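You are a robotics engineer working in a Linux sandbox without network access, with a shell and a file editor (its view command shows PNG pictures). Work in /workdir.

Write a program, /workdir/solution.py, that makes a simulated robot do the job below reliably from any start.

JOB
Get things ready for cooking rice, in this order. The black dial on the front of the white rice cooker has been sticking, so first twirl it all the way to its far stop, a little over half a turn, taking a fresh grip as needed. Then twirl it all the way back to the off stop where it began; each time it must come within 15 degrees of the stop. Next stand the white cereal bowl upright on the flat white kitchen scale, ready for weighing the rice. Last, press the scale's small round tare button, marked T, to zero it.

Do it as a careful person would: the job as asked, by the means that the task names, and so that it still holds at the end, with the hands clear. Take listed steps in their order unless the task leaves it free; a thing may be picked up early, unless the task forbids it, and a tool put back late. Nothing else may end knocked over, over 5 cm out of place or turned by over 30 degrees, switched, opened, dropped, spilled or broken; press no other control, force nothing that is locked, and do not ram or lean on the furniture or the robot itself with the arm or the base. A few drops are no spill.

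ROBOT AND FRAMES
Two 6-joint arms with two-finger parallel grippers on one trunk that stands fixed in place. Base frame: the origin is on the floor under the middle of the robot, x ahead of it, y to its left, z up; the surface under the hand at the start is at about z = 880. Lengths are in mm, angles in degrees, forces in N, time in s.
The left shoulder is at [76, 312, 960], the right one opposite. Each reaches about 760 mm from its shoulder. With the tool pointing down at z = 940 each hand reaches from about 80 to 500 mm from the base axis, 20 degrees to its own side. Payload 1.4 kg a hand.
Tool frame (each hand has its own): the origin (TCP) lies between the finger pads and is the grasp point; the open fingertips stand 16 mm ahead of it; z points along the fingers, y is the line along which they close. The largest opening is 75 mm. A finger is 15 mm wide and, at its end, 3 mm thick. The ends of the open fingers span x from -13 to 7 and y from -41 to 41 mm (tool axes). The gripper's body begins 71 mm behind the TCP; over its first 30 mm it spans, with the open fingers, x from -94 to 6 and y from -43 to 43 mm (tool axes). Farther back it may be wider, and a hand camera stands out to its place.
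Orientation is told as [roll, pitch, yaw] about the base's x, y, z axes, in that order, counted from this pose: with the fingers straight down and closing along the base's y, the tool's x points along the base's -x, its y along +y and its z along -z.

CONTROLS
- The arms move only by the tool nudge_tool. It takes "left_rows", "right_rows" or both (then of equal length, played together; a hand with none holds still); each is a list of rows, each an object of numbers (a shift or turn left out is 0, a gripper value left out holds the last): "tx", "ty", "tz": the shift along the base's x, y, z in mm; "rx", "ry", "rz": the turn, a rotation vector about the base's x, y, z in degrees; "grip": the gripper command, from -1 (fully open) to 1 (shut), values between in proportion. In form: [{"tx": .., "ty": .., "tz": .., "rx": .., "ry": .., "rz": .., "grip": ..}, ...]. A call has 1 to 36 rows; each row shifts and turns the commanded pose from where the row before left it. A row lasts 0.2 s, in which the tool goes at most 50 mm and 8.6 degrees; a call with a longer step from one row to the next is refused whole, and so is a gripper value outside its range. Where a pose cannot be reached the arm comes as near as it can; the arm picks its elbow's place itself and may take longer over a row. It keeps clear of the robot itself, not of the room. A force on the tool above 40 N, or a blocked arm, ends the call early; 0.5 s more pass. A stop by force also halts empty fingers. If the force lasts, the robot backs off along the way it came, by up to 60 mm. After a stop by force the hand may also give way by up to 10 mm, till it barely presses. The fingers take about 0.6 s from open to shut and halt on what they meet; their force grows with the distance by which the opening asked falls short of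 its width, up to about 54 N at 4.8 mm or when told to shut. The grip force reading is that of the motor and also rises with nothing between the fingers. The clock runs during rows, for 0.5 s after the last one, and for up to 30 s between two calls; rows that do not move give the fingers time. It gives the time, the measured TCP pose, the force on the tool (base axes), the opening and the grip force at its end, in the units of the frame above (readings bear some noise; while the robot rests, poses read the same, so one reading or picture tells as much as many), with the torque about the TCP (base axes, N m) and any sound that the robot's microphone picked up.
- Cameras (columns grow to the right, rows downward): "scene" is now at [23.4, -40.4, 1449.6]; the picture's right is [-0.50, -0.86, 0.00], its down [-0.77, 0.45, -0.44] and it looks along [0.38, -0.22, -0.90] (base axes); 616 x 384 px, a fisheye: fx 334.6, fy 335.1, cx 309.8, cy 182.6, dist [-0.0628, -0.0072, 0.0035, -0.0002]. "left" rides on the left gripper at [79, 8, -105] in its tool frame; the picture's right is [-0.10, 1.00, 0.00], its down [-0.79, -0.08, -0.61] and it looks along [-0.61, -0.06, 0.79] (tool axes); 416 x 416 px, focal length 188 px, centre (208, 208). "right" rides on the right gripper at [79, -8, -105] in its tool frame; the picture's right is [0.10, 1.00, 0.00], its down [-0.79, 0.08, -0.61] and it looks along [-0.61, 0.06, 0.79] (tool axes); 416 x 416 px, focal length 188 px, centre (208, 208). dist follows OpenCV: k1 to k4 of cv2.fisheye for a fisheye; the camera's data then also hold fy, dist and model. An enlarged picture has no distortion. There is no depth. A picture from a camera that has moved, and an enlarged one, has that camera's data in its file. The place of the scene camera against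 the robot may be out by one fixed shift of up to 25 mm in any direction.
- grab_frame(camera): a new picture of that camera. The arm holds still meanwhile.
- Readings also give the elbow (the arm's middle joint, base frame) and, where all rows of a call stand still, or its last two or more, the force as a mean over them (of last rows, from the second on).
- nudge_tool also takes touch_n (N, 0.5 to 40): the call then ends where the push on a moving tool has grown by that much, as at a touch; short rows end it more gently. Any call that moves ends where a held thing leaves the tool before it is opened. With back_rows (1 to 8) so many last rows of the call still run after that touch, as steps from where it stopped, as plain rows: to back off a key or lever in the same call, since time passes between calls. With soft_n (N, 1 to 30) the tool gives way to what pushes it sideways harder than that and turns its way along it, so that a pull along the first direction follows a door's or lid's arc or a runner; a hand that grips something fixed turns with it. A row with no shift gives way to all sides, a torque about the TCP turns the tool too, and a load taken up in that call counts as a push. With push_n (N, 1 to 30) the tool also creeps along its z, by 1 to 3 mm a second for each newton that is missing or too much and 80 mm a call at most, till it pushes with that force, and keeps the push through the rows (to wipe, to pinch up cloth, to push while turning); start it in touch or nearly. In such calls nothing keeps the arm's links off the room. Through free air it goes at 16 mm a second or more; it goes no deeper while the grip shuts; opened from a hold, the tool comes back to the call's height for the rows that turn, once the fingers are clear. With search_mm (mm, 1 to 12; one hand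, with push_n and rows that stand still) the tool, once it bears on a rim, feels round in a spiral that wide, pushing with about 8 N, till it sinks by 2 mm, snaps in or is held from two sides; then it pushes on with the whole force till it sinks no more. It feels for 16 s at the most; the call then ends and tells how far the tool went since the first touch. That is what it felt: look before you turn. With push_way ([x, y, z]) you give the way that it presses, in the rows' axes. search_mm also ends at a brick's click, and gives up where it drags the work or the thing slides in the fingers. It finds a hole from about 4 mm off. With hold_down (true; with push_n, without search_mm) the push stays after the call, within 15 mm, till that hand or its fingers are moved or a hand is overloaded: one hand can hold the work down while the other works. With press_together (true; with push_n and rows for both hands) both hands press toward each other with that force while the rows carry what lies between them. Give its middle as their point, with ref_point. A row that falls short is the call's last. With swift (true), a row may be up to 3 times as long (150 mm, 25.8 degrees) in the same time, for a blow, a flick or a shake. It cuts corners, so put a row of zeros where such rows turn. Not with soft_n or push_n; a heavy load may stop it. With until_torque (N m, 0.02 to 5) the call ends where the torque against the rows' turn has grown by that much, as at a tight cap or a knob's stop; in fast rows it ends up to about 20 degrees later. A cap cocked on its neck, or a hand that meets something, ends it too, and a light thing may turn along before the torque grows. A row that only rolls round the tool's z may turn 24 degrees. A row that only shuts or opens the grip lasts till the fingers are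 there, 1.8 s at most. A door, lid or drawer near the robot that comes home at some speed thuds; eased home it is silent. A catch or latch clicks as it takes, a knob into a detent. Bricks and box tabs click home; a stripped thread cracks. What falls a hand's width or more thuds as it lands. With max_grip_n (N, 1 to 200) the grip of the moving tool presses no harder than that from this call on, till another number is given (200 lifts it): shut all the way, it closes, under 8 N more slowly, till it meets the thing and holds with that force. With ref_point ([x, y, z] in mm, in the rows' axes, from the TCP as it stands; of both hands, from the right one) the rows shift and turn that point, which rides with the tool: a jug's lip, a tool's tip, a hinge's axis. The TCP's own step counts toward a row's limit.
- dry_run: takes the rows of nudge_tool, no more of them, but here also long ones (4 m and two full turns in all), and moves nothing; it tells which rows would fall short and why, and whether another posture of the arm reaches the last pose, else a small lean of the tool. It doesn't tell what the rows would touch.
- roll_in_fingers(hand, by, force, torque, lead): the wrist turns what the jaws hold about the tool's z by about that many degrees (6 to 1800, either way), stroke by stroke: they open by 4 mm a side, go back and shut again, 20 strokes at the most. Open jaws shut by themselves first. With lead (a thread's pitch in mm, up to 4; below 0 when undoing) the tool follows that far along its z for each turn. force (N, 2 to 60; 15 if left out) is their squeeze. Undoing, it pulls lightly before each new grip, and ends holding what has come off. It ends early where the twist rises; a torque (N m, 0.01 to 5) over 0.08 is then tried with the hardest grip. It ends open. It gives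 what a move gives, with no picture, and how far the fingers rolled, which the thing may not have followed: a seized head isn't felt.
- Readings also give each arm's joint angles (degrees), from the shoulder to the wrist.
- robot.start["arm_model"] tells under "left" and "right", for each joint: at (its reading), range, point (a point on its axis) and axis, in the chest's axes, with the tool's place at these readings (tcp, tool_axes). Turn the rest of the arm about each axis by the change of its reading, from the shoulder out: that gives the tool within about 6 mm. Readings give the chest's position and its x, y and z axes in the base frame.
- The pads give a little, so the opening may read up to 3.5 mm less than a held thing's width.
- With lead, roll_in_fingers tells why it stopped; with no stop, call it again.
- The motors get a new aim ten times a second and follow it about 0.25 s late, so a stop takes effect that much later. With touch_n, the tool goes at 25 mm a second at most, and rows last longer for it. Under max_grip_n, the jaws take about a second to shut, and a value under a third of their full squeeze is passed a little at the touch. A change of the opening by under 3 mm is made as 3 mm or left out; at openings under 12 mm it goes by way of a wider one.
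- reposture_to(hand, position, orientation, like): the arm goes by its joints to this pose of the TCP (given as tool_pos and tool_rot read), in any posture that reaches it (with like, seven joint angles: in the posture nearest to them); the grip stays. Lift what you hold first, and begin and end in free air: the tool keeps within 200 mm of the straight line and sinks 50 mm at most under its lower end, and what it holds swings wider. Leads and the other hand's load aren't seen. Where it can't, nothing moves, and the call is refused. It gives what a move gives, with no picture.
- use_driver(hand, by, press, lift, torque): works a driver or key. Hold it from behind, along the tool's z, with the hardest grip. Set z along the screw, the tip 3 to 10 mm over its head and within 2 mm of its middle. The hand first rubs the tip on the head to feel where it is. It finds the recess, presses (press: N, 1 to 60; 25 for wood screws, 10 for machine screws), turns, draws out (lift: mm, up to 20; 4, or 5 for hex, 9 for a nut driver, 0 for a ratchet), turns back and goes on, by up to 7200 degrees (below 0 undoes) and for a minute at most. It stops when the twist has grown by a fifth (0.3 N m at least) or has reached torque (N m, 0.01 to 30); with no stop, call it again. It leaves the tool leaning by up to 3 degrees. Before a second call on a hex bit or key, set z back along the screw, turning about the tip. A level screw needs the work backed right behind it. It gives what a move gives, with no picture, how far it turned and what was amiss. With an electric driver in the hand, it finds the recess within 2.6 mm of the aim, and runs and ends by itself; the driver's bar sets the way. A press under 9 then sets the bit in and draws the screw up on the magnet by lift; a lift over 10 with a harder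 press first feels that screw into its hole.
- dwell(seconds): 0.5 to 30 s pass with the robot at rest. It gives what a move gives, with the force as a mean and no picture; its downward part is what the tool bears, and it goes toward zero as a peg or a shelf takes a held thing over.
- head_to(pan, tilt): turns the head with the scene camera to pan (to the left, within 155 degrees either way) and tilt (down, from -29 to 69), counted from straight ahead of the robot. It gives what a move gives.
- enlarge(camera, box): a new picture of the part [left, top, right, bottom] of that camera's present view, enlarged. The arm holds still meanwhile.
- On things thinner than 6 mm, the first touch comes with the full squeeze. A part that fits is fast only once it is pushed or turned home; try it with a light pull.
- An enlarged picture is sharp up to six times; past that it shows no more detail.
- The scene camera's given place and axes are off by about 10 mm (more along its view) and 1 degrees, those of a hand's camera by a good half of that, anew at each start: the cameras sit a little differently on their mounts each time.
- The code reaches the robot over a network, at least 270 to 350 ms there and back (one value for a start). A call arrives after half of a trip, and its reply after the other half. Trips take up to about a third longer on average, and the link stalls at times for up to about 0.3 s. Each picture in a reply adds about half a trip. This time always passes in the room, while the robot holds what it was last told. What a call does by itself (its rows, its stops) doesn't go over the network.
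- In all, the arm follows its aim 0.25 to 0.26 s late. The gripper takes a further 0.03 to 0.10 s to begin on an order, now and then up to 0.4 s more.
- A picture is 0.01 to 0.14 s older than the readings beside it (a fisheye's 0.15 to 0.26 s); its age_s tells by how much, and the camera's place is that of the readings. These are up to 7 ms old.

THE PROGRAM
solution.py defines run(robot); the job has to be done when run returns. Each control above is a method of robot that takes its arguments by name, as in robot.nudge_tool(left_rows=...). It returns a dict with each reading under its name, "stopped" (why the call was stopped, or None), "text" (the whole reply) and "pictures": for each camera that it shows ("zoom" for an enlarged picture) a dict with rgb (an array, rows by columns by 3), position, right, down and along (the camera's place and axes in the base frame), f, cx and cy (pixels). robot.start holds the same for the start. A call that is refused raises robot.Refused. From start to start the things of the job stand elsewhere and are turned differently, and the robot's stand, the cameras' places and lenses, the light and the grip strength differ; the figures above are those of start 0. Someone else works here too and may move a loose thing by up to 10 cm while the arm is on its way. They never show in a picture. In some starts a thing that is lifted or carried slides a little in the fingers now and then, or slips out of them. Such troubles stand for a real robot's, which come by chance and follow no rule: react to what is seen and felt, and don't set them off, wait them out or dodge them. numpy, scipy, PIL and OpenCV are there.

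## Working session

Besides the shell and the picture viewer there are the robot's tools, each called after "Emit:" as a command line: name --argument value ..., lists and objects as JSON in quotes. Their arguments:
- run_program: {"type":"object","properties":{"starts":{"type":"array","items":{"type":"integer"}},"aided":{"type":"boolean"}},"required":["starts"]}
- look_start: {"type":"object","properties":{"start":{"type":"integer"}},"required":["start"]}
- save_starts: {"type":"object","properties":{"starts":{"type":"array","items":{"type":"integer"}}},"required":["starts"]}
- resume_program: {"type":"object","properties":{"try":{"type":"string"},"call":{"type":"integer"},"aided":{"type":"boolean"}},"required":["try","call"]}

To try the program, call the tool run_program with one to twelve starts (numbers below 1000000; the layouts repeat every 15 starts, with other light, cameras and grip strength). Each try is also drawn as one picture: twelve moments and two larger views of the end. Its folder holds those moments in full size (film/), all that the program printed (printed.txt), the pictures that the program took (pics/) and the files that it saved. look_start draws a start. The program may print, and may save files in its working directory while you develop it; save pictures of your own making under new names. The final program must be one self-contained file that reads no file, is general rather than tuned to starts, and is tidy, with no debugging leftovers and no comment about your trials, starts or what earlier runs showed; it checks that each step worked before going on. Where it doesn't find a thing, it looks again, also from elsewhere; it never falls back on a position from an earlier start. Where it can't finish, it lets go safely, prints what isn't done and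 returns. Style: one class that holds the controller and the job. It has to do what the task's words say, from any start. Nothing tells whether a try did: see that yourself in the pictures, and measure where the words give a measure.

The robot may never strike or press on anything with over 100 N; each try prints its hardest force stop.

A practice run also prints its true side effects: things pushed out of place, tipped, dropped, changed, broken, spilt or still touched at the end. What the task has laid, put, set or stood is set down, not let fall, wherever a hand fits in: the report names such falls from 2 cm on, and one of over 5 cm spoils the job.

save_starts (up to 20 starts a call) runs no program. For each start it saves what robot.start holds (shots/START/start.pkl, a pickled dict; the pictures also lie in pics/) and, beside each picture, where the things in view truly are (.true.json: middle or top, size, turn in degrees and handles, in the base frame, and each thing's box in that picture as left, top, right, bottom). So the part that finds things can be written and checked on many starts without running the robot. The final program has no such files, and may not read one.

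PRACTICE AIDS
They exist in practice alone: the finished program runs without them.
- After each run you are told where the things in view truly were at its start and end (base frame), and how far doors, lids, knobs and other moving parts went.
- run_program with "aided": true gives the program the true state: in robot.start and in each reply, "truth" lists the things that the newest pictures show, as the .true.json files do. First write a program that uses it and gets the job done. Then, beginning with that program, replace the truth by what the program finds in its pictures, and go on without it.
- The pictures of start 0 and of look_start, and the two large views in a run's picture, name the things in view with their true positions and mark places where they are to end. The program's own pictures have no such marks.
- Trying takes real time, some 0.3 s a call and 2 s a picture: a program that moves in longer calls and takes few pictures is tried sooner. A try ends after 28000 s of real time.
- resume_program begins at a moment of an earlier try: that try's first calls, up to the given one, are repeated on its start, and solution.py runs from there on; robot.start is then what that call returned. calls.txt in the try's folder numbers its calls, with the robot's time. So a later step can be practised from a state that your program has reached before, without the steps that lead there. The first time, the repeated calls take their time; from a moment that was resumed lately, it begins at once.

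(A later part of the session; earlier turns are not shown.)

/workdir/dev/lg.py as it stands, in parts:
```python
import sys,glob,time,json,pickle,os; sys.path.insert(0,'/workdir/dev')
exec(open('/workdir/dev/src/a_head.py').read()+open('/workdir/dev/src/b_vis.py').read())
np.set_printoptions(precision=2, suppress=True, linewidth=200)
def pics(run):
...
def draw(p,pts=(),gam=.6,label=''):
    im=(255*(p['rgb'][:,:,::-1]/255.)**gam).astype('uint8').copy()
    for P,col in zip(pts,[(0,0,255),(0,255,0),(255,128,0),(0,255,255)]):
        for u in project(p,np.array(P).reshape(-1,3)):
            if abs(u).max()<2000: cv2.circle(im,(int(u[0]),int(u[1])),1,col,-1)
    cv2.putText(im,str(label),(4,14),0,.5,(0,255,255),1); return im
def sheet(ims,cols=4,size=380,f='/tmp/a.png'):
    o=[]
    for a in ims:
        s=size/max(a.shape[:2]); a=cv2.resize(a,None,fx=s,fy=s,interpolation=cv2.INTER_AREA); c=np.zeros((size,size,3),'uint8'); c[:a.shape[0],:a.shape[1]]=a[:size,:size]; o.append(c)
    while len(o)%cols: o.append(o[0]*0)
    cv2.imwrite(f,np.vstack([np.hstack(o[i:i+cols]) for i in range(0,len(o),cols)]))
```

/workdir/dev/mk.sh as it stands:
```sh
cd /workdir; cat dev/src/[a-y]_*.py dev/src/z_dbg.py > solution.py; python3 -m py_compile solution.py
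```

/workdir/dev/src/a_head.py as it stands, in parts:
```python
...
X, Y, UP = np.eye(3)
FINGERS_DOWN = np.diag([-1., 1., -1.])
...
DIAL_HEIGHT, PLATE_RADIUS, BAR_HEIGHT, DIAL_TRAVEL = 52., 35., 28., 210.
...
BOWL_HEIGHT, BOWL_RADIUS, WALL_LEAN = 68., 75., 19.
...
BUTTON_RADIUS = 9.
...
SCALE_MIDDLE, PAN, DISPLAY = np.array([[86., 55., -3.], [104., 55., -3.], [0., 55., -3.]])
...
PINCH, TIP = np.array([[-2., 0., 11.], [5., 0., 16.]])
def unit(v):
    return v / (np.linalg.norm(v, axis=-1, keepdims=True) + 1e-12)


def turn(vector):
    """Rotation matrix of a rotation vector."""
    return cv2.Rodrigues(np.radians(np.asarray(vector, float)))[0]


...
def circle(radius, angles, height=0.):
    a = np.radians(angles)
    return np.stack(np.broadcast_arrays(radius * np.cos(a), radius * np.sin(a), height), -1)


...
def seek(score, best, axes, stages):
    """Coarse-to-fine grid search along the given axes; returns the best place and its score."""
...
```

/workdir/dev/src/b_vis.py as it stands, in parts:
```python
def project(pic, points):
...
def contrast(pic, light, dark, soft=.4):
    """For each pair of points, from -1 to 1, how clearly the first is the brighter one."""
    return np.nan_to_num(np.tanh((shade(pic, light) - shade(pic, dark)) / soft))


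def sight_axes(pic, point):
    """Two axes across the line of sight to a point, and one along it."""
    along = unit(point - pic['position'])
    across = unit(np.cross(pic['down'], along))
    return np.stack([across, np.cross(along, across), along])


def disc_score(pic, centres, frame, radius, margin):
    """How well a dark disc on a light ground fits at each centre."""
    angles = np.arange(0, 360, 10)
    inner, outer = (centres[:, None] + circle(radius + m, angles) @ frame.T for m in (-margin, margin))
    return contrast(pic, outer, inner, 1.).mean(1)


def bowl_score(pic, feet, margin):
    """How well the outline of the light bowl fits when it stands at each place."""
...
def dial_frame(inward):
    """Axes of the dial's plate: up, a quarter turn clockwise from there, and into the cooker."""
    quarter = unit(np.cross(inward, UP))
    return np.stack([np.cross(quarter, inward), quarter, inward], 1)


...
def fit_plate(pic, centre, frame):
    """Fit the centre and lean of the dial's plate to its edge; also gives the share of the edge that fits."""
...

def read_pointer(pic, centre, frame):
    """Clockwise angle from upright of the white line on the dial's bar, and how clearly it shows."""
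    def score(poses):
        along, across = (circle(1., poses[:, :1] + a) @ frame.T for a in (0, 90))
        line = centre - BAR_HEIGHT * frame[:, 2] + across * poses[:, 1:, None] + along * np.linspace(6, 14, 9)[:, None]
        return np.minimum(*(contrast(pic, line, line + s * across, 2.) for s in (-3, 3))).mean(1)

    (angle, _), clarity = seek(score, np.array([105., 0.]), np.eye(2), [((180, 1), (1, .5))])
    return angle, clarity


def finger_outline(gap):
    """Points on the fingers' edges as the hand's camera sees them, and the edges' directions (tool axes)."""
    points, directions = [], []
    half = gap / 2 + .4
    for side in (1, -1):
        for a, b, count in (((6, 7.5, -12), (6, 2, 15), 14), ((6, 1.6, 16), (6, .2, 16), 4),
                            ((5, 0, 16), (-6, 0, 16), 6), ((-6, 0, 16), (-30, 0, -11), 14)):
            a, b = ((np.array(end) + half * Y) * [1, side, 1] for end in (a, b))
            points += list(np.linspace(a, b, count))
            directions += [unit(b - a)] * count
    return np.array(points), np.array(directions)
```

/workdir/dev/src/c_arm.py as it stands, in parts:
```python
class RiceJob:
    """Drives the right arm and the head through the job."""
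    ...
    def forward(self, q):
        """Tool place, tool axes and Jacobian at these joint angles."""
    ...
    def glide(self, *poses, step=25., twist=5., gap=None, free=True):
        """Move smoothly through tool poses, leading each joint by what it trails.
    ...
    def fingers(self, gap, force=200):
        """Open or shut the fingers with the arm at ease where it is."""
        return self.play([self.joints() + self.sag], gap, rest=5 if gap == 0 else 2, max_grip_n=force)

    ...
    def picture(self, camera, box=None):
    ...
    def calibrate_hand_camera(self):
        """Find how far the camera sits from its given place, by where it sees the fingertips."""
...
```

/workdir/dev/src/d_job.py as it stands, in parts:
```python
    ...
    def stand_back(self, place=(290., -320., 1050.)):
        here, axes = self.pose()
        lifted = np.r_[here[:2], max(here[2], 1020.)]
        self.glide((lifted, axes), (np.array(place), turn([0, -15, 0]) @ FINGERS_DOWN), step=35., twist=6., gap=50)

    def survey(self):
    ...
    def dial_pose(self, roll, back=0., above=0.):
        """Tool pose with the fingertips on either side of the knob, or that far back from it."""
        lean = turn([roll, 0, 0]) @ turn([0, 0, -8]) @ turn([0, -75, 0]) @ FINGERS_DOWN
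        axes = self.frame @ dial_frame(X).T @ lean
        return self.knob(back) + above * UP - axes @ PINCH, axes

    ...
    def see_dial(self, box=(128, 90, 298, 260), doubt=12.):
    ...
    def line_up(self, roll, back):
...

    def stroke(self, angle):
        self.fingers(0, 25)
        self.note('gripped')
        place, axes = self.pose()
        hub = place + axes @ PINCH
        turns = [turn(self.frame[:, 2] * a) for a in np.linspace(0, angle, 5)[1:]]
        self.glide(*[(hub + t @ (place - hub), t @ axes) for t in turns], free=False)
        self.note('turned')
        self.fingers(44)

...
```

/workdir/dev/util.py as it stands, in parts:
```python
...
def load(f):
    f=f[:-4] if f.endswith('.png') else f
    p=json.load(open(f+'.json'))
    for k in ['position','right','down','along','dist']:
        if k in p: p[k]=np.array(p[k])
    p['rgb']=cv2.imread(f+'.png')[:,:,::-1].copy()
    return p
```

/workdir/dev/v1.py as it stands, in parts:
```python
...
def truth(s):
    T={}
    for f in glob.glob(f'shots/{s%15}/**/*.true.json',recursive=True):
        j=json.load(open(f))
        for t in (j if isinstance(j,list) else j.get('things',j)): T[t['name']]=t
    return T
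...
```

View /tmp/a.png

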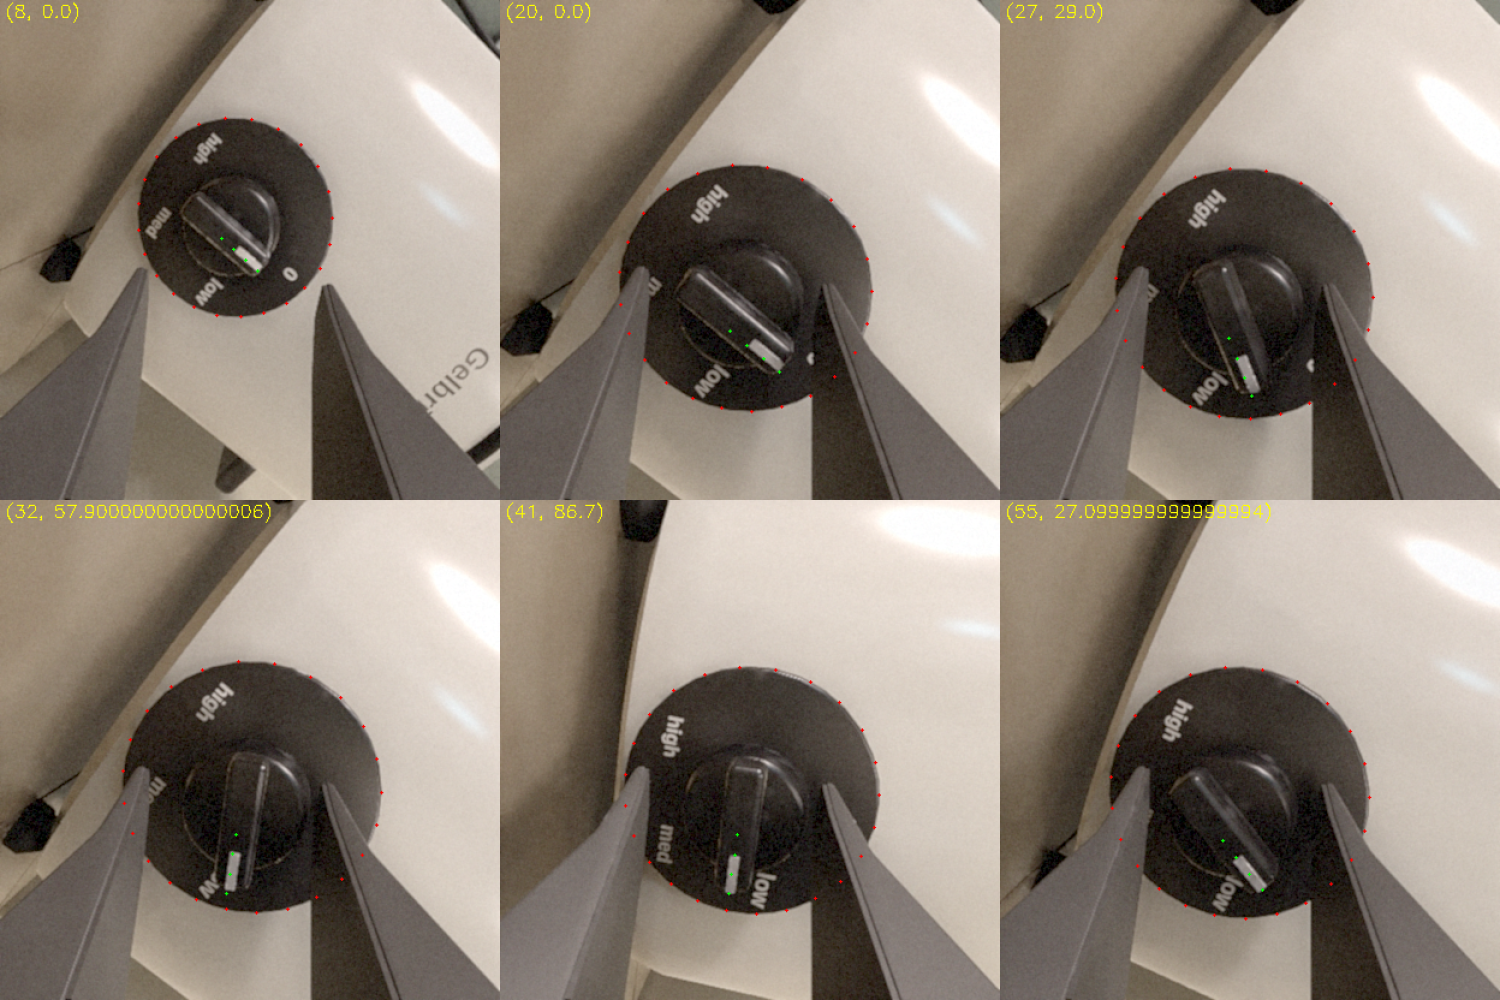

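```bash
cd /workdir; python3 - <<'E'
s=open('dev/src/b_vis.py').read()
i=s.index('def read_pointer'); j=s.index('def finger_outline')
s=s[:i]+'''def read_pointer(pic, centre, frame):
    """Clockwise angle from upright of the white line on the dial's bar, and how clearly it shows."""
    def score(poses, inner, outer):
        along, across = (circle(1., poses[:, :1] + a) @ frame.T for a in (0, 90))
        line = (centre - BAR_HEIGHT * frame[:, 2] + across * poses[:, 1:2, None]
                + along * (poses[:, 2:, None] + np.linspace(6.5, 13, 14)[:, None]))
        sides = [contrast(pic, line + s * inner * across, line + s * outer * across, 2.) for s in (-1, 1)]
        return np.minimum(*sides).mean(1) - .01 * (poses[:, 1:] ** 2).sum(1)

    pose, clarity = seek(lambda p: score(p, .3, 2.5), np.array([105., 0., 0.]), np.eye(3), [((180, 1, 1), (2, 1, 1))])
    pose, _ = seek(lambda p: score(p, 1., 1.6), pose, np.eye(3), [((12, 2, 1), (.5, .1, .5))])
    return pose[0], clarity


'''+s[j:]
open('dev/src/b_vis.py','w').write(s)
E
cat > /tmp/t.py <<'E'
exec(open('/workdir/dev/lg.py').read())
P=pics('011'); ims=[]
for n in list(P)[2:]:
    p=P[n]; F=dial_frame(X); c=np.array([755.5,-245,928.]); c,s=seek(lambda c:disc_score(p,c,F,35,2.5),c,sight_axes(p,c),[((6,6,9),(1,1,3))])
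    c,F,sh=fit_plate(p,c,F); F=dial_frame(F[:,2]); a=210-p['truth']['rice cooker heat dial']['now']
    b,q=read_pointer(p,c,F); print(n,round(a),round(b-a,1),round(q,2),end=' | ')
E
python3 /tmp/t.py
```

```text
6 0 -2.5 0.35 | 8 0 -1.5 0.69 | 10 0 -1.5 0.64 | 12 0 -2.5 0.62 | 14 0 -0.5 0.66 | 16 0 -0.5 0.68 | 18 0 -0.5 0.65 | 20 0 -1.5 0.65 | 25 29 0.0 0.73 | 27 29 0.0 0.71 | 32 58 -0.9 0.75 | 34 58 0.1 0.73 | 39 87 -0.2 0.72 | 41 87 -0.7 0.74 | 43 87 -0.7 0.72 | 48 57 -0.2 0.71 | 50 57 -0.2 0.74 | 55 27 -0.6 0.69 | 
```

```bash
cd /workdir; python3 - <<'E'
s=open('dev/src/d_job.py').read()
i=s.index('    def stroke')
s=s[:i].replace("> 2:\n","> 3:\n")+'''    def stroke(self, angle, force):
        self.fingers(0, force)
        self.note('gripped')
        place, axes = self.pose()
        hub = place + axes @ PINCH
        turns = [turn(self.frame[:, 2] * a) for a in np.linspace(0, angle, 5)[1:]]
        self.glide(*[(hub + t @ (place - hub), t @ axes) for t in turns], free=False)
        self.note('turned', angle)
        self.fingers(44)

    def twirl(self, goal):
        way = 1 if goal > self.pointer else -1
        roll, force = 70 - 15 * way, 25
        self.line_up(roll, 0)
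        for _ in range(14):
            before = self.pointer
            stroke = np.clip(way * (goal - before) + 10, 12, 30)
            self.stroke(way * stroke, force)
            self.line_up(roll, 0)
            if way * (self.pointer - before) < stroke - 5:
                if way * (goal - self.pointer) < 8:
                    return
                force = min(force + 12, 50)

    def do_dial(self, dial):
        self.dial, self.frame = dial, dial_frame(X)
        self.glide(self.dial_pose(70, 120, 90), step=35., twist=7., gap=44)
        self.see_dial(None, 45.)
        self.glide(self.dial_pose(55, 55, 15), step=20.)
        self.see_dial()
        self.line_up(55, 20)
        off = self.pointer
        self.twirl(off + DIAL_TRAVEL)
        self.twirl(off)
        self.glide(self.dial_pose(85, 45), self.dial_pose(70, 120, 90))

    # ---- bowl ----

    def bowl_pose(self, foot, tilt, above=0.):
        """Tool pose that pinches the rim of a bowl standing at this place, the pads flat on its wall."""
        out = turn([0, 0, -45]) @ unit((self.pivots[0] - foot) * [1, 1, 0])
        sin, cos = np.sin(np.radians(WALL_LEAN)), np.cos(np.radians(WALL_LEAN))
        along, across = -sin * out - cos * UP, cos * out - sin * UP
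        axes = np.stack([np.cross(across, along), across, along], 1) @ turn([0, -tilt, 0])
        return foot + 69 * out + (BOWL_HEIGHT - 10 + above) * UP, axes

    def see_bowl(self, foot, doubt):
        pic = self.picture('right')
        foot, q = seek(lambda c: bowl_score(pic, c, 4.), foot, np.eye(3), [((doubt, doubt, 20), (4, 4, 4))])
        foot, q = seek(lambda c: bowl_score(pic, c, 2.), foot, np.eye(3), [((5, 5, 5), (1, 1, 1))])
        self.note('bowl', foot, q)
        return foot

    def move_bowl(self, foot, goal):
        tilt = 42
        self.glide(self.bowl_pose(foot, tilt, 90), step=35., twist=7., gap=50)
        self.see_bowl(foot, 48)
        true = np.array(self.robot.truth['cereal bowl']['centre']) - 34 * UP
        self.glide(self.bowl_pose(true, tilt, 45))
        self.see_bowl(true, 20)
        self.glide(self.bowl_pose(true, tilt), step=12.)
        self.see_bowl(true, 20)
        self.fingers(0)
        empty = self.sag.copy()
        self.glide(self.bowl_pose(true, tilt, 25), step=10.)
        self.glide(self.bowl_pose(true, tilt, 40), step=10.)
        self.picture('right')
        self.picture('scene')
        self.glide(self.bowl_pose(goal, tilt, 22), step=15.)
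        self.picture('right')
        self.picture('scene')
        self.sag = empty
        self.glide(self.bowl_pose(goal, tilt, -12), step=6., free=False)
        self.picture('right')
        self.fingers(50)
        self.glide(self.bowl_pose(goal, tilt, 90), step=20.)
        self.picture('right')

    def button_pose(self, button, above):
        out = button - self.pivots[0]
        axes = turn([0, 0, np.degrees(np.arctan2(out[1], out[0]))]) @ turn([0, -38, 0]) @ FINGERS_DOWN
        return button + above * UP - axes @ TIP, axes

    def do_tare(self):
        b = np.array(self.robot.truth['kitchen scale tare button']['handles'][0])
        pic = self.picture('scene')
        c = project(pic, b + DISPLAY + 40 * X)
        self.picture('scene', np.r_[c - 60, c + 60])
        self.glide(self.button_pose(b - [30, 30, 0], 120), gap=0)
        self.picture('right')
        for above in (50, 20, 8):
            self.glide(self.button_pose(b, above), step=15.)
            self.picture('right')
            pic = self.picture('right', (148, 100, 268, 220))
            c, q = seek(lambda c: disc_score(pic, c, np.eye(3), BUTTON_RADIUS, 1.5), b, sight_axes(pic, b),
                        [((20, 20, 24), (1, 1, 6)), ((1, 1, 6), (.25, .25, 1))])
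            self.note('button', c, q)
        for above in (-5, -15, -30, -45):
            self.glide(self.button_pose(c, above), step=8., free=False)
            self.picture('right', (148, 100, 268, 220))
            self.note('button now', self.robot.truth['kitchen scale tare button']['now'])
        self.glide(self.button_pose(b, 50))
        self.picture('right')
        self.stand_back()
        pic = self.picture('scene')
        c = project(pic, b + DISPLAY + 40 * X)
        self.picture('scene', np.r_[c - 60, c + 60])

    def run(self):
        self.stand_back()
        self.robot.head_to(pan=-10, tilt=47)
        self.calibrate_hand_camera()
        scale, bowl, dial = self.survey()
        self.do_dial(dial)
        self.stand_back()
        self.move_bowl(bowl, np.array(self.robot.truth['kitchen scale pan']['top']))
        self.stand_back()
        self.do_tare()


def run(robot):
    RiceJob(robot).run()
'''
open('dev/src/d_job.py','w').write(s)
E
sh dev/mk.sh
```

```text
(no output)
```

Emit:
run_program --starts '[5]' --aided true

```text
start 5: the program ran to its end; ended at 259 s after 152 calls; force stops 0; side effects: none; picture: runs/012_start5/film.png
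truly, at the start (base frame, mm): rice cooker heat dial middle [743.0, -250.0, 932.0], turned to 210.0 degrees (shut 210.0, open 0.0); cereal bowl middle [435.0, -111.0, 914.0], turned -30.0 degrees; kitchen scale pan top [548.0, 90.0, 898.0], turned -90.0 degrees; kitchen scale tare button middle [444.0, 35.0, 899.0], slid to -0.0 (shut 0.0, open 2.0); potato middle [430.0, 530.0, 906.0], turned -90.0 degrees; peeled garlic clove middle [430.0, 649.0, 885.0], turned -90.0 degrees; tomato middle [429.0, 749.0, 906.0]; rice cooker lid middle [873.0, -250.0, 1095.0], turned -90.0 degrees; rice cooker middle [873.0, -250.0, 975.0], turned -90.0 degrees; kitchen scale middle [530.0, 90.0, 889.0], turned -90.0 degrees
truly, at the end (base frame, mm): rice cooker heat dial middle [743.0, -250.0, 932.0], turned to 209.9 degrees (shut 210.0, open 0.0); cereal bowl middle [549.0, 87.0, 932.0], turned -19.0 degrees; kitchen scale pan top [548.0, 90.0, 898.0], turned -90.0 degrees; kitchen scale tare button middle [444.0, 35.0, 899.0], slid to -0.0 (shut 0.0, open 2.0); potato middle [430.0, 530.0, 906.0], turned -90.0 degrees; peeled garlic clove middle [430.0, 649.0, 885.0], turned -90.0 degrees; tomato middle [429.0, 749.0, 906.0]
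truly, parts that move: rice cooker heat dial turns from 210 (shut) to 0 (open) degrees: 210 at the start, -0 to 210 on the way, 209.9 at the end; kitchen scale tare button slides from 0 (shut) to 2 (open) mm: -0 at the start, -0 to 2 on the way, -0 at the end; dial turns from 0 (shut) to 355 (open) degrees: 0 at the start, 0 to 0 on the way, 0 at the end
```

```bash
cd /workdir; L=runs/012_start5/log.txt; grep -B2 -E 'turned' $L | grep -E '^   \.' | sed 's/.*lag/lag/' | cut -c1-120; grep -E ' dial ' $L | sed 's/.*pointer//' | awk '{printf "%s/%s ",$1,$4}'; echo; n=$(grep -n ' bowl ' $L | head -1 | cut -d: -f1); tail -n +$((n-2)) $L | sed 's/ q \[.*//' | cut -c1-150
cat > /tmp/t.py <<'E'
exec(open('/workdir/dev/lg.py').read())
P=pics('012'); ims=[]
for n in list(P)[-26:]:
    p=P[n]; ims.append(draw(p,gam=.8,label=n))
sheet(ims[-24:],6,300)
E
python3 /tmp/t.py
```

```text
lag [-0.13  0.56  0.83 -0.47 -0.62  1.2 ] F [1.0, 0.2, 0.7] M [-0.07, -0.09, 0.06] gap 32.20 23.50
lag [-0.13  0.79  0.81 -0.74 -0.77  1.24] F [-1.4, 0.7, 1.0] M [-0.1, -0.15, -0.05] gap 32.90 24.10
lag [-0.26  0.88  0.63 -0.53 -1.07  1.38] F [1.4, 0.4, -0.3] M [-0.11, -0.07, -0.07] gap 32.90 24.60
lag [-0.37  0.88  0.36 -0.16 -1.52  1.16] F [3.1, 1.1, 1.1] M [-0.09, -0.04, -0.03] gap 32.60 24.40
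lag [-0.13  0.98  0.49 -0.32 -0.9   2.37] F [4.9, 1.2, 0.3] M [-0.16, -0.37, 0.28] gap 34.00 23.90
lag [-0.16  0.69  0.58  0.01 -0.92  2.17] F [1.0, 0.2, 0.2] M [-0.14, -0.39, -0.01] gap 34.80 28.40
lag [-0.29  0.88  0.08  0.59 -1.46  2.21] F [3.8, 0.3, 0.4] M [-0.1, -0.45, 0.06] gap 34.80 31.50
lag [-0.17  0.97  0.38 -0.24 -1.2   2.5 ] F [-0.6, 0.0, 1.5] M [-0.31, -0.11, 0.04] gap 32.20 28.60
lag [ 0.47 -0.64 -0.63  0.54  1.8  -0.48] F [-4.2, -1.9, -0.6] M [0.16, -0.22, 0.08] gap 32.60 22.90
lag [ 0.53 -0.92 -0.33  0.41  2.37  0.54] F [-4.8, -2.8, -2.4] M [0.1, -0.57, 0.28] gap 34.80 28.00
lag [ 0.59 -0.91 -0.5   0.6   2.46  0.02] F [-5.9, -2.0, -1.6] M [0.1, -0.43, 0.17] gap 34.40 26.40
lag [ 0.3  -0.65 -0.61  0.23  1.43 -0.7 ] F [-3.1, -1.5, -1.2] M [0.11, -0.18, -0.01] gap 31.80 33.40
lag [ 0.33 -0.83 -0.68  0.81  1.66 -0.19] F [-5.5, -1.2, -1.7] M [0.13, -0.54, 0.09] gap 32.60 29.30
lag [ 0.16 -0.7  -1.35  1.77  0.97 -0.43] F [-2.0, -1.1, -2.3] M [0.08, -0.34, 0.16] gap 32.60 50.20
lag [ 0.3  -0.63 -0.91  0.77  1.19 -0.61] F [-2.6, -0.6, -1.0] M [0.09, -0.19, 0.03] gap 32.60 49.50
lag [ 0.6  -0.97 -0.83  1.4   1.74 -1.57] F [-8.2, -2.1, -1.6] M [0.47, -0.76, 0.03] gap 34.80 50.10
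-5.00/0.00 -1.50/0.00 -1.00/0.00 0.00/0.00 -1.00/0.00 33.00/32.10 31.00/32.10 33.00/32.10 60.00/60.90 90.50/90.70 118.00/119.70 138.00/139.80 167.00/167.80 196.50/195.90 210.00/210.00 210.00/210.00 209.50/210.00 185.50/185.90 155.00/154.80 123.50/123.70 123.50/123.70 93.50/94.20 70.00/70.40 40.00/41.00 11.50/11.30 0.50/0.10 
   .107 t193 p [373.4, -88.3, 1024.6] lag [ 0.17 -0.1   0.58 -0.62 -0.35 -0.15] F [-1.6, -1.5, -0.3] M [-0.04, 0.05, -0.06] gap 49.60 0.10
      glide err [ 1.38  0.65 -3.4 ] [-0.53  0.46  0.1 ] sag [-0.08 -0.06 -0.36 -0.19 -0.22 -0.04]
#108 bowl [ 435.49 -115.71  881.  ] 0.32
   .109 t196 p [371.8, -88.0, 988.8] lag [ 0.26 -0.77  1.58 -0.81 -0.06  0.16] F [3.2, 1.6, 0.6] M [-0.06, 0.01, -0.01] gap 49.60 0.10
      glide err [2.32 1.37 5.8 ] [ 0.44 -0.35 -0.15] sag [-0.08 -0.06  0.25 -0.44 -0.22 -0.04]
#110 bowl [447. -98. 887.] 0.28
   .111 t199 p [369.6, -89.8, 934.6] lag [ 0.16  0.34  0.26  0.01  0.18 -0.11] F [-0.8, -0.6, 1.1] M [-0.03, 0.09, 0.01] gap 49.60 0.00
      glide err [ 0.12 -0.43 -3.4 ] [-0.24  0.13  0.13] sag [-0.08 -0.31  0.08 -0.19 -0.22 -0.04]
#112 bowl [428. -86. 884.] 0.39
   .113 t201 p [367.8, -90.9, 933.0] lag [ 0.18  0.02 -0.11 -0.39  0.32 -0.44] F [-1.0, 0.4, 0.2] M [0.03, 0.04, -0.01] gap 9.60 49.60
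   .114 t204 p [355.1, -97.4, 948.0] lag [ 0.29 -1.03 -1.27 -3.19  0.65 -0.94] F [0.3, -1.1, -5.6] M [0.07, 0.24, -0.01] gap 9.60 50.30
      glide err [-14.38  -8.03 -15.  ] [-1.97  4.35 -0.26] sag [-0.08 -0.48 -0.35 -1.99 -0.22 -0.04]
   .115 t206 p [361.8, -92.8, 969.1] lag [ 0.33 -1.03 -0.97 -1.75  0.95 -1.02] F [0.9, 1.4, -5.3] M [0.02, 0.23, 0.01] gap 9.60 50.00
      glide err [-7.68 -3.43 -8.9 ] [-0.6   2.73 -0.2 ] sag [-0.08 -0.48 -0.61 -1.99 -0.22 -0.04]
   .118 t211 p [473.4, 93.2, 964.4] lag [ 0.34  0.05 -0.97 -1.17  0.26 -1.43] F [-6.0, -4.7, -6.1] M [0.11, 0.19, -0.06] gap 9.60 49.90
      glide err [ -6.03  -4.46 -13.6 ] [-1.19  2.94 -0.57] sag [ 0.   -0.9  -0.86 -2.94  0.08 -0.69]
   .121 t215 p [475.2, 95.4, 952.6] lag [ 0.23  0.35  0.91 -2.09  0.6  -1.01] F [4.5, 3.5, 3.1] M [-0.13, 0.24, -0.01] gap 9.60 50.20
      glide err [-4.23 -2.26  8.6 ] [ 0.22  0.79 -0.25] sag [-0.08 -0.31  0.08 -0.19 -0.22 -0.04]
   .123 t217 p [474.1, 93.9, 949.5] lag [ 0.07  0.1  -0.67  0.22  0.08 -0.1 ] F [0.8, 0.5, -0.7] M [0.0, 0.0, 0.02] gap 49.60 0.00
   .124 t219 p [480.5, 96.6, 1049.1] lag [ 0.3   1.01 -0.5   0.48  0.29 -0.17] F [-3.8, -4.2, -3.0] M [0.07, -0.04, -0.01] gap 49.60 0.00
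      glide err [ 1.07 -1.06  3.1 ] [ 0.22 -0.38 -0.  ] sag [-0.08 -0.16  0.11 -0.15 -0.22  0.07]
   .126 t224 p [285.6, -320.9, 1052.2] lag [-0.01  0.2   0.   -0.1   0.12 -0.17] F [-0.2, 1.0, -0.8] M [0.02, -0.08, -0.02] gap 49.60 0.10
      glide err [-4.4 -0.9  2.2] [-0.19 -0.2  -0.05] sag [ 0.03  0.41  0.11 -0.45 -0.22  0.18]
   .129 t230 p [410.0, 4.2, 1032.9] lag [ 0.08  0.32 -0.85  0.33  0.03 -0.63] F [-2.8, -2.5, -1.9] M [-0.04, 0.08, -0.02] gap 0.00 38.20
      glide err [ 0.48  3.06 -3.79] [0.3  0.26 0.07] sag [-0.04  0.16 -0.07 -0.01 -0.05  0.01]
   .131 t233 p [439.1, 30.1, 963.6] lag [ 0.29  0.6   0.2  -0.35  0.35 -0.35] F [-0.5, -1.0, 1.2] M [-0.02, 0.05, 0.0] gap 0.00 38.70
      glide err [-0.45 -1.02 -3.09] [-0.2   0.35 -0.03] sag [-0.04  0.07 -0.07  0.02 -0.05  0.01]
#133 button [441.65  30.48 902.89] 0.79
   .134 t236 p [439.7, 30.7, 935.4] lag [ 0.14  0.5   0.76 -0.66  0.04 -0.08] F [1.4, 0.8, 2.5] M [-0.07, 0.1, 0.01] gap 0.00 38.80
      glide err [ 0.15 -0.42 -1.29] [-0.26  0.17 -0.15] sag [-0.04  0.07  0.05 -0.13 -0.05  0.01]
#136 button [440.25  30.13 902.37] 0.72
   .137 t239 p [439.7, 30.3, 923.2] lag [ 0.1   0.4   0.96 -0.96 -0.19 -0.12] F [0.2, -0.6, 1.7] M [-0.05, 0.08, -0.08] gap 0.00 38.70
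      glide err [ 0.15 -0.82 -1.49] [-0.33  0.38  0.01] sag [-0.04  0.07  0.3  -0.47 -0.05  0.01]
#139 button [440.96  30.45 901.29] 0.66
HEAR 140 heard: click
   .140 t242 p [439.0, 27.6, 915.5] lag [-0.03 -0.61  0.84 -0.13  0.03  0.11] F [3.5, 3.9, 1.5] M [-0.06, 0.06, -0.02] gap 0.00 39.10
      glide err [2.5  1.02 3.52] [ 0.46 -0.53 -0.23] sag [-0.04  0.07  0.3  -0.47 -0.05  0.01]
#141 button now 0.30
HEAR 142 heard: click
   .142 t244 p [439.3, 29.9, 912.7] lag [ 0.1   1.71  0.77  0.22  0.01 -0.21] F [0.8, 0.4, 7.0] M [-0.09, 0.07, -0.04] gap 0.00 39.10
      glide err [ 2.8   3.32 10.72] [ 1.24 -1.31  0.23] sag [-0.04  0.07  0.3  -0.47 -0.05  0.01]
#143 button now 2.00
   .144 t247 p [443.2, 32.3, 911.9] lag [-0.01  2.86  1.56 -0.02  0.25  0.09] F [-2.0, -1.1, 8.3] M [-0.06, 0.08, 0.06] gap 0.00 38.10
      glide err [ 6.7   5.72 24.92] [ 2.4  -2.55 -0.2 ] sag [-0.04  0.07  0.3  -0.47 -0.05  0.01]
#145 button now 2.00
   .146 t250 p [456.8, 43.8, 910.6] lag [ 0.12  3.16  1.59  4.65  0.18 -0.18] F [0.0, 1.4, 7.4] M [-0.03, -0.01, 0.02] gap 0.00 38.40
      glide err [20.3  17.22 38.62] [ 5.58 -6.41  0.17] sag [-0.04  0.07  0.3  -0.47 -0.05  0.01]
#147 button now -0.00
   .148 t253 p [440.6, 32.9, 962.0] lag [ 0.05 -0.05 -0.66  1.03 -0.08 -0.07] F [-1.7, -0.7, -1.4] M [0.0, -0.02, 0.03] gap 0.00 38.70
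      glide err [ 1.05  1.78 -4.69] [-0.07  0.08 -0.39] sag [-0.04  0.07  0.23 -0.09 -0.05  0.01]
   .150 t258 p [288.9, -320.0, 1051.6] lag [-0.23 -0.44 -0.42  0.17 -0.26 -0.1 ] F [-0.1, 1.8, -1.5] M [-0.03, -0.04, -0.02] gap 50.00 0.00
      glide err [-1.1  0.   1.6] [-0.1  -0.2   0.27] sag [-0.06  0.25  0.23 -0.23 -0.06  0.16]
```

View /tmp/a.png

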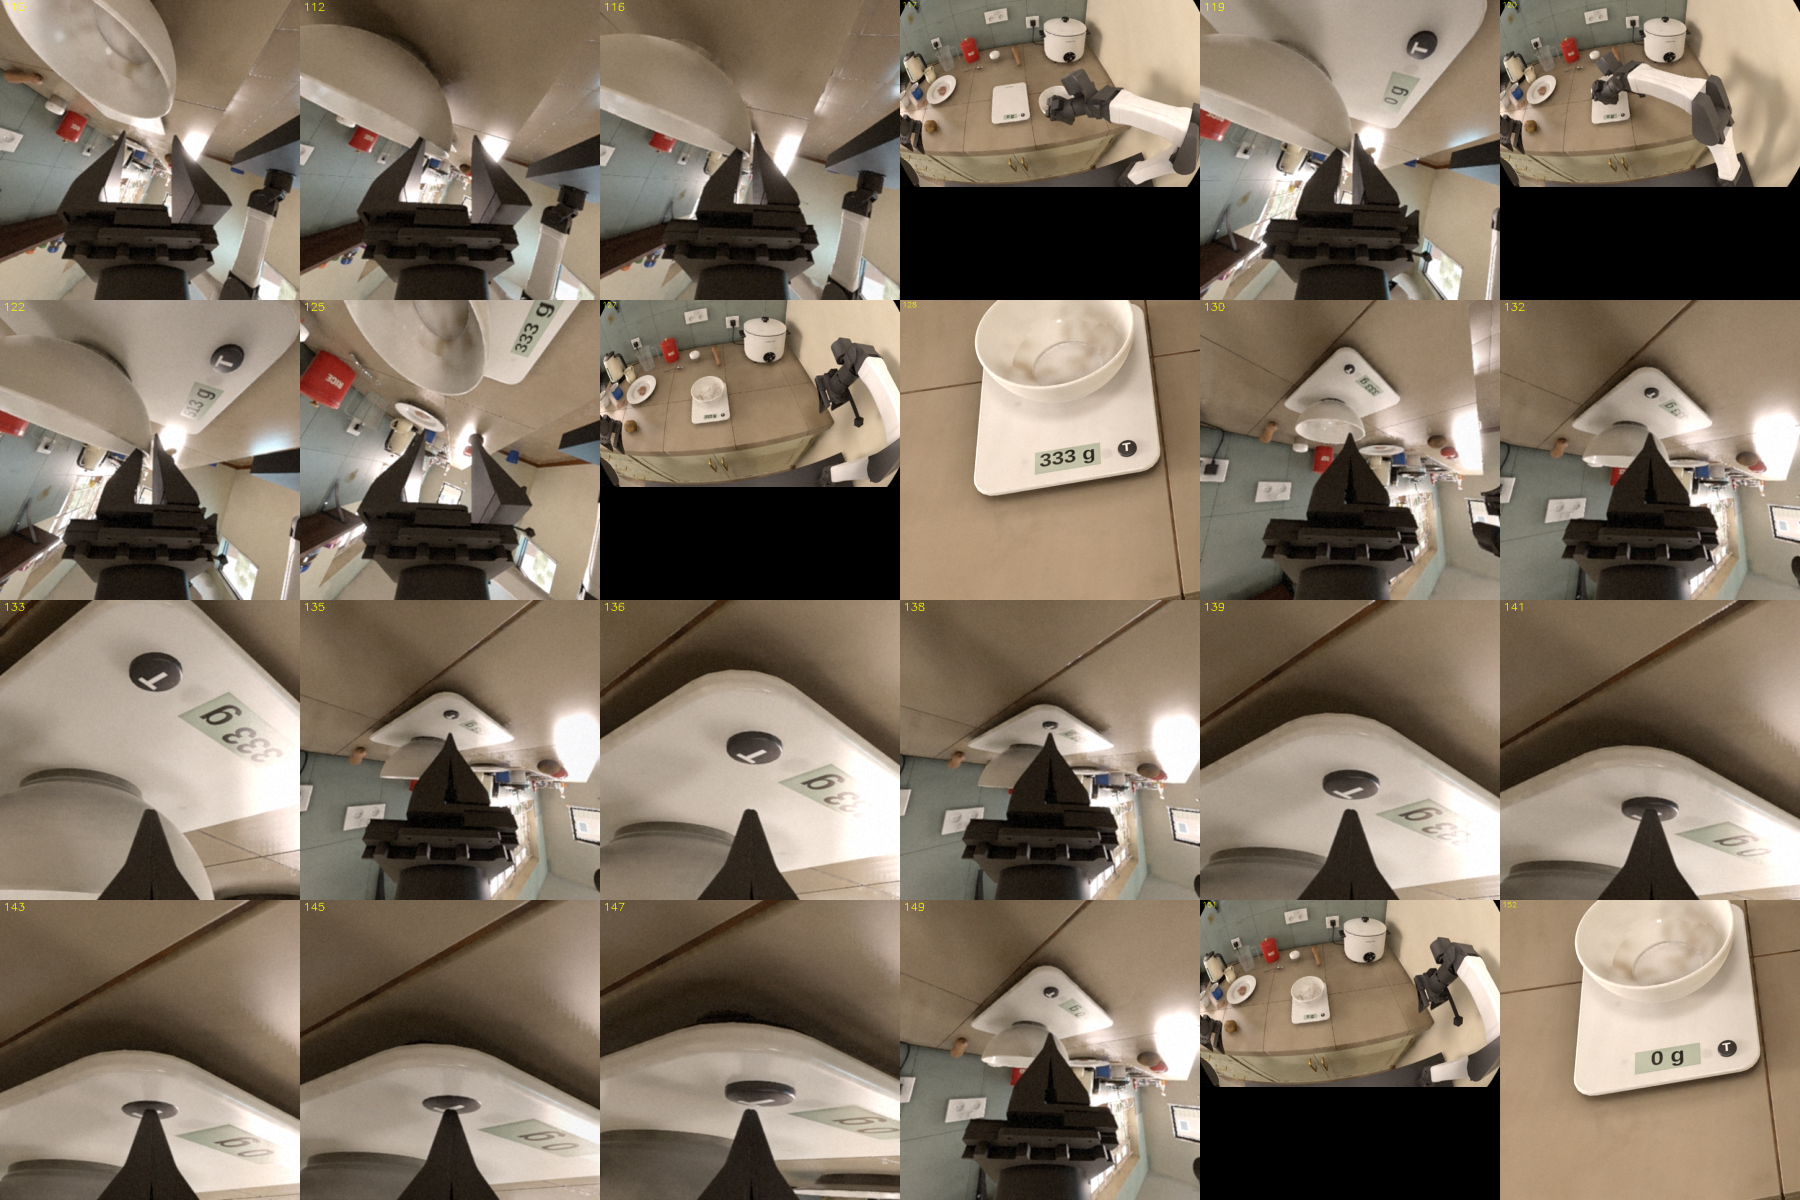

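```bash
cd /workdir; cat > /tmp/t.py <<'E'
exec(open('/workdir/dev/lg.py').read())
P=pics('012'); ims=[]
for n in (108,110,112):
    p=P[n]; c=np.array([435,-111,880.]); a=np.arange(0,360,10)
    ims.append(draw(p,[c+circle(75,a,66.),c+circle(33,a,0.),c+circle(63.5,a,38.)],gam=1.,label=n))
sheet(ims,3,600)
# stiffness
L=pickle.load(open(glob.glob('runs/012*/log.pkl')[0],'rb'))
exec(open('dev/src/c_arm.py').read())
class R: start=pickle.load(open('shots/5/start.pkl','rb'))
J=RiceJob(R); D=[];T=[]
for l in L:
    if l[1]=='nudge_tool': r=l[3]
    if l[1]=='aim':
        T.append(J.forward(l[3])[2].T@np.r_[np.array(r['right_ft_force'])/1000,r['right_moment']]); D.append(l[2]-l[3])
D=np.array(D);T=np.array(T)
for j in range(6):
    k=np.polyfit(np.radians(D[:,j]),T[:,j],1); print(j,k,np.corrcoef(D[:,j],T[:,j])[0,1].round(2))
print([l[3].keys() for l in L if l[0]==140 and l[1]=='nudge_tool'])
E
python3 /tmp/t.py
```

```text
0 [-63.95   0.  ] -0.51
1 [-63.93   0.14] -0.81
2 [-75.51  -0.17] -0.83
3 [-5.81 -0.01] -0.18
4 [-3.3  -0.03] -0.21
5 [-4.89 -0.01] -0.58
[dict_keys(['stopped', 'time_s', 'left_tool_pos', 'left_tool_rot', 'left_ft_force', 'left_moment', 'left_finger_gap', 'left_grasp_force', 'left_joint angles', 'left_elbow', 'right_tool_pos', 'right_tool_rot', 'right_ft_force', 'right_moment', 'right_finger_gap', 'right_grasp_force', 'right_joint angles', 'right_elbow', "right joints allow a turn about the tool's z of", 'chest position', 'chest axes', 'head pan, tilt', 'heard', 'truth'])]
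```

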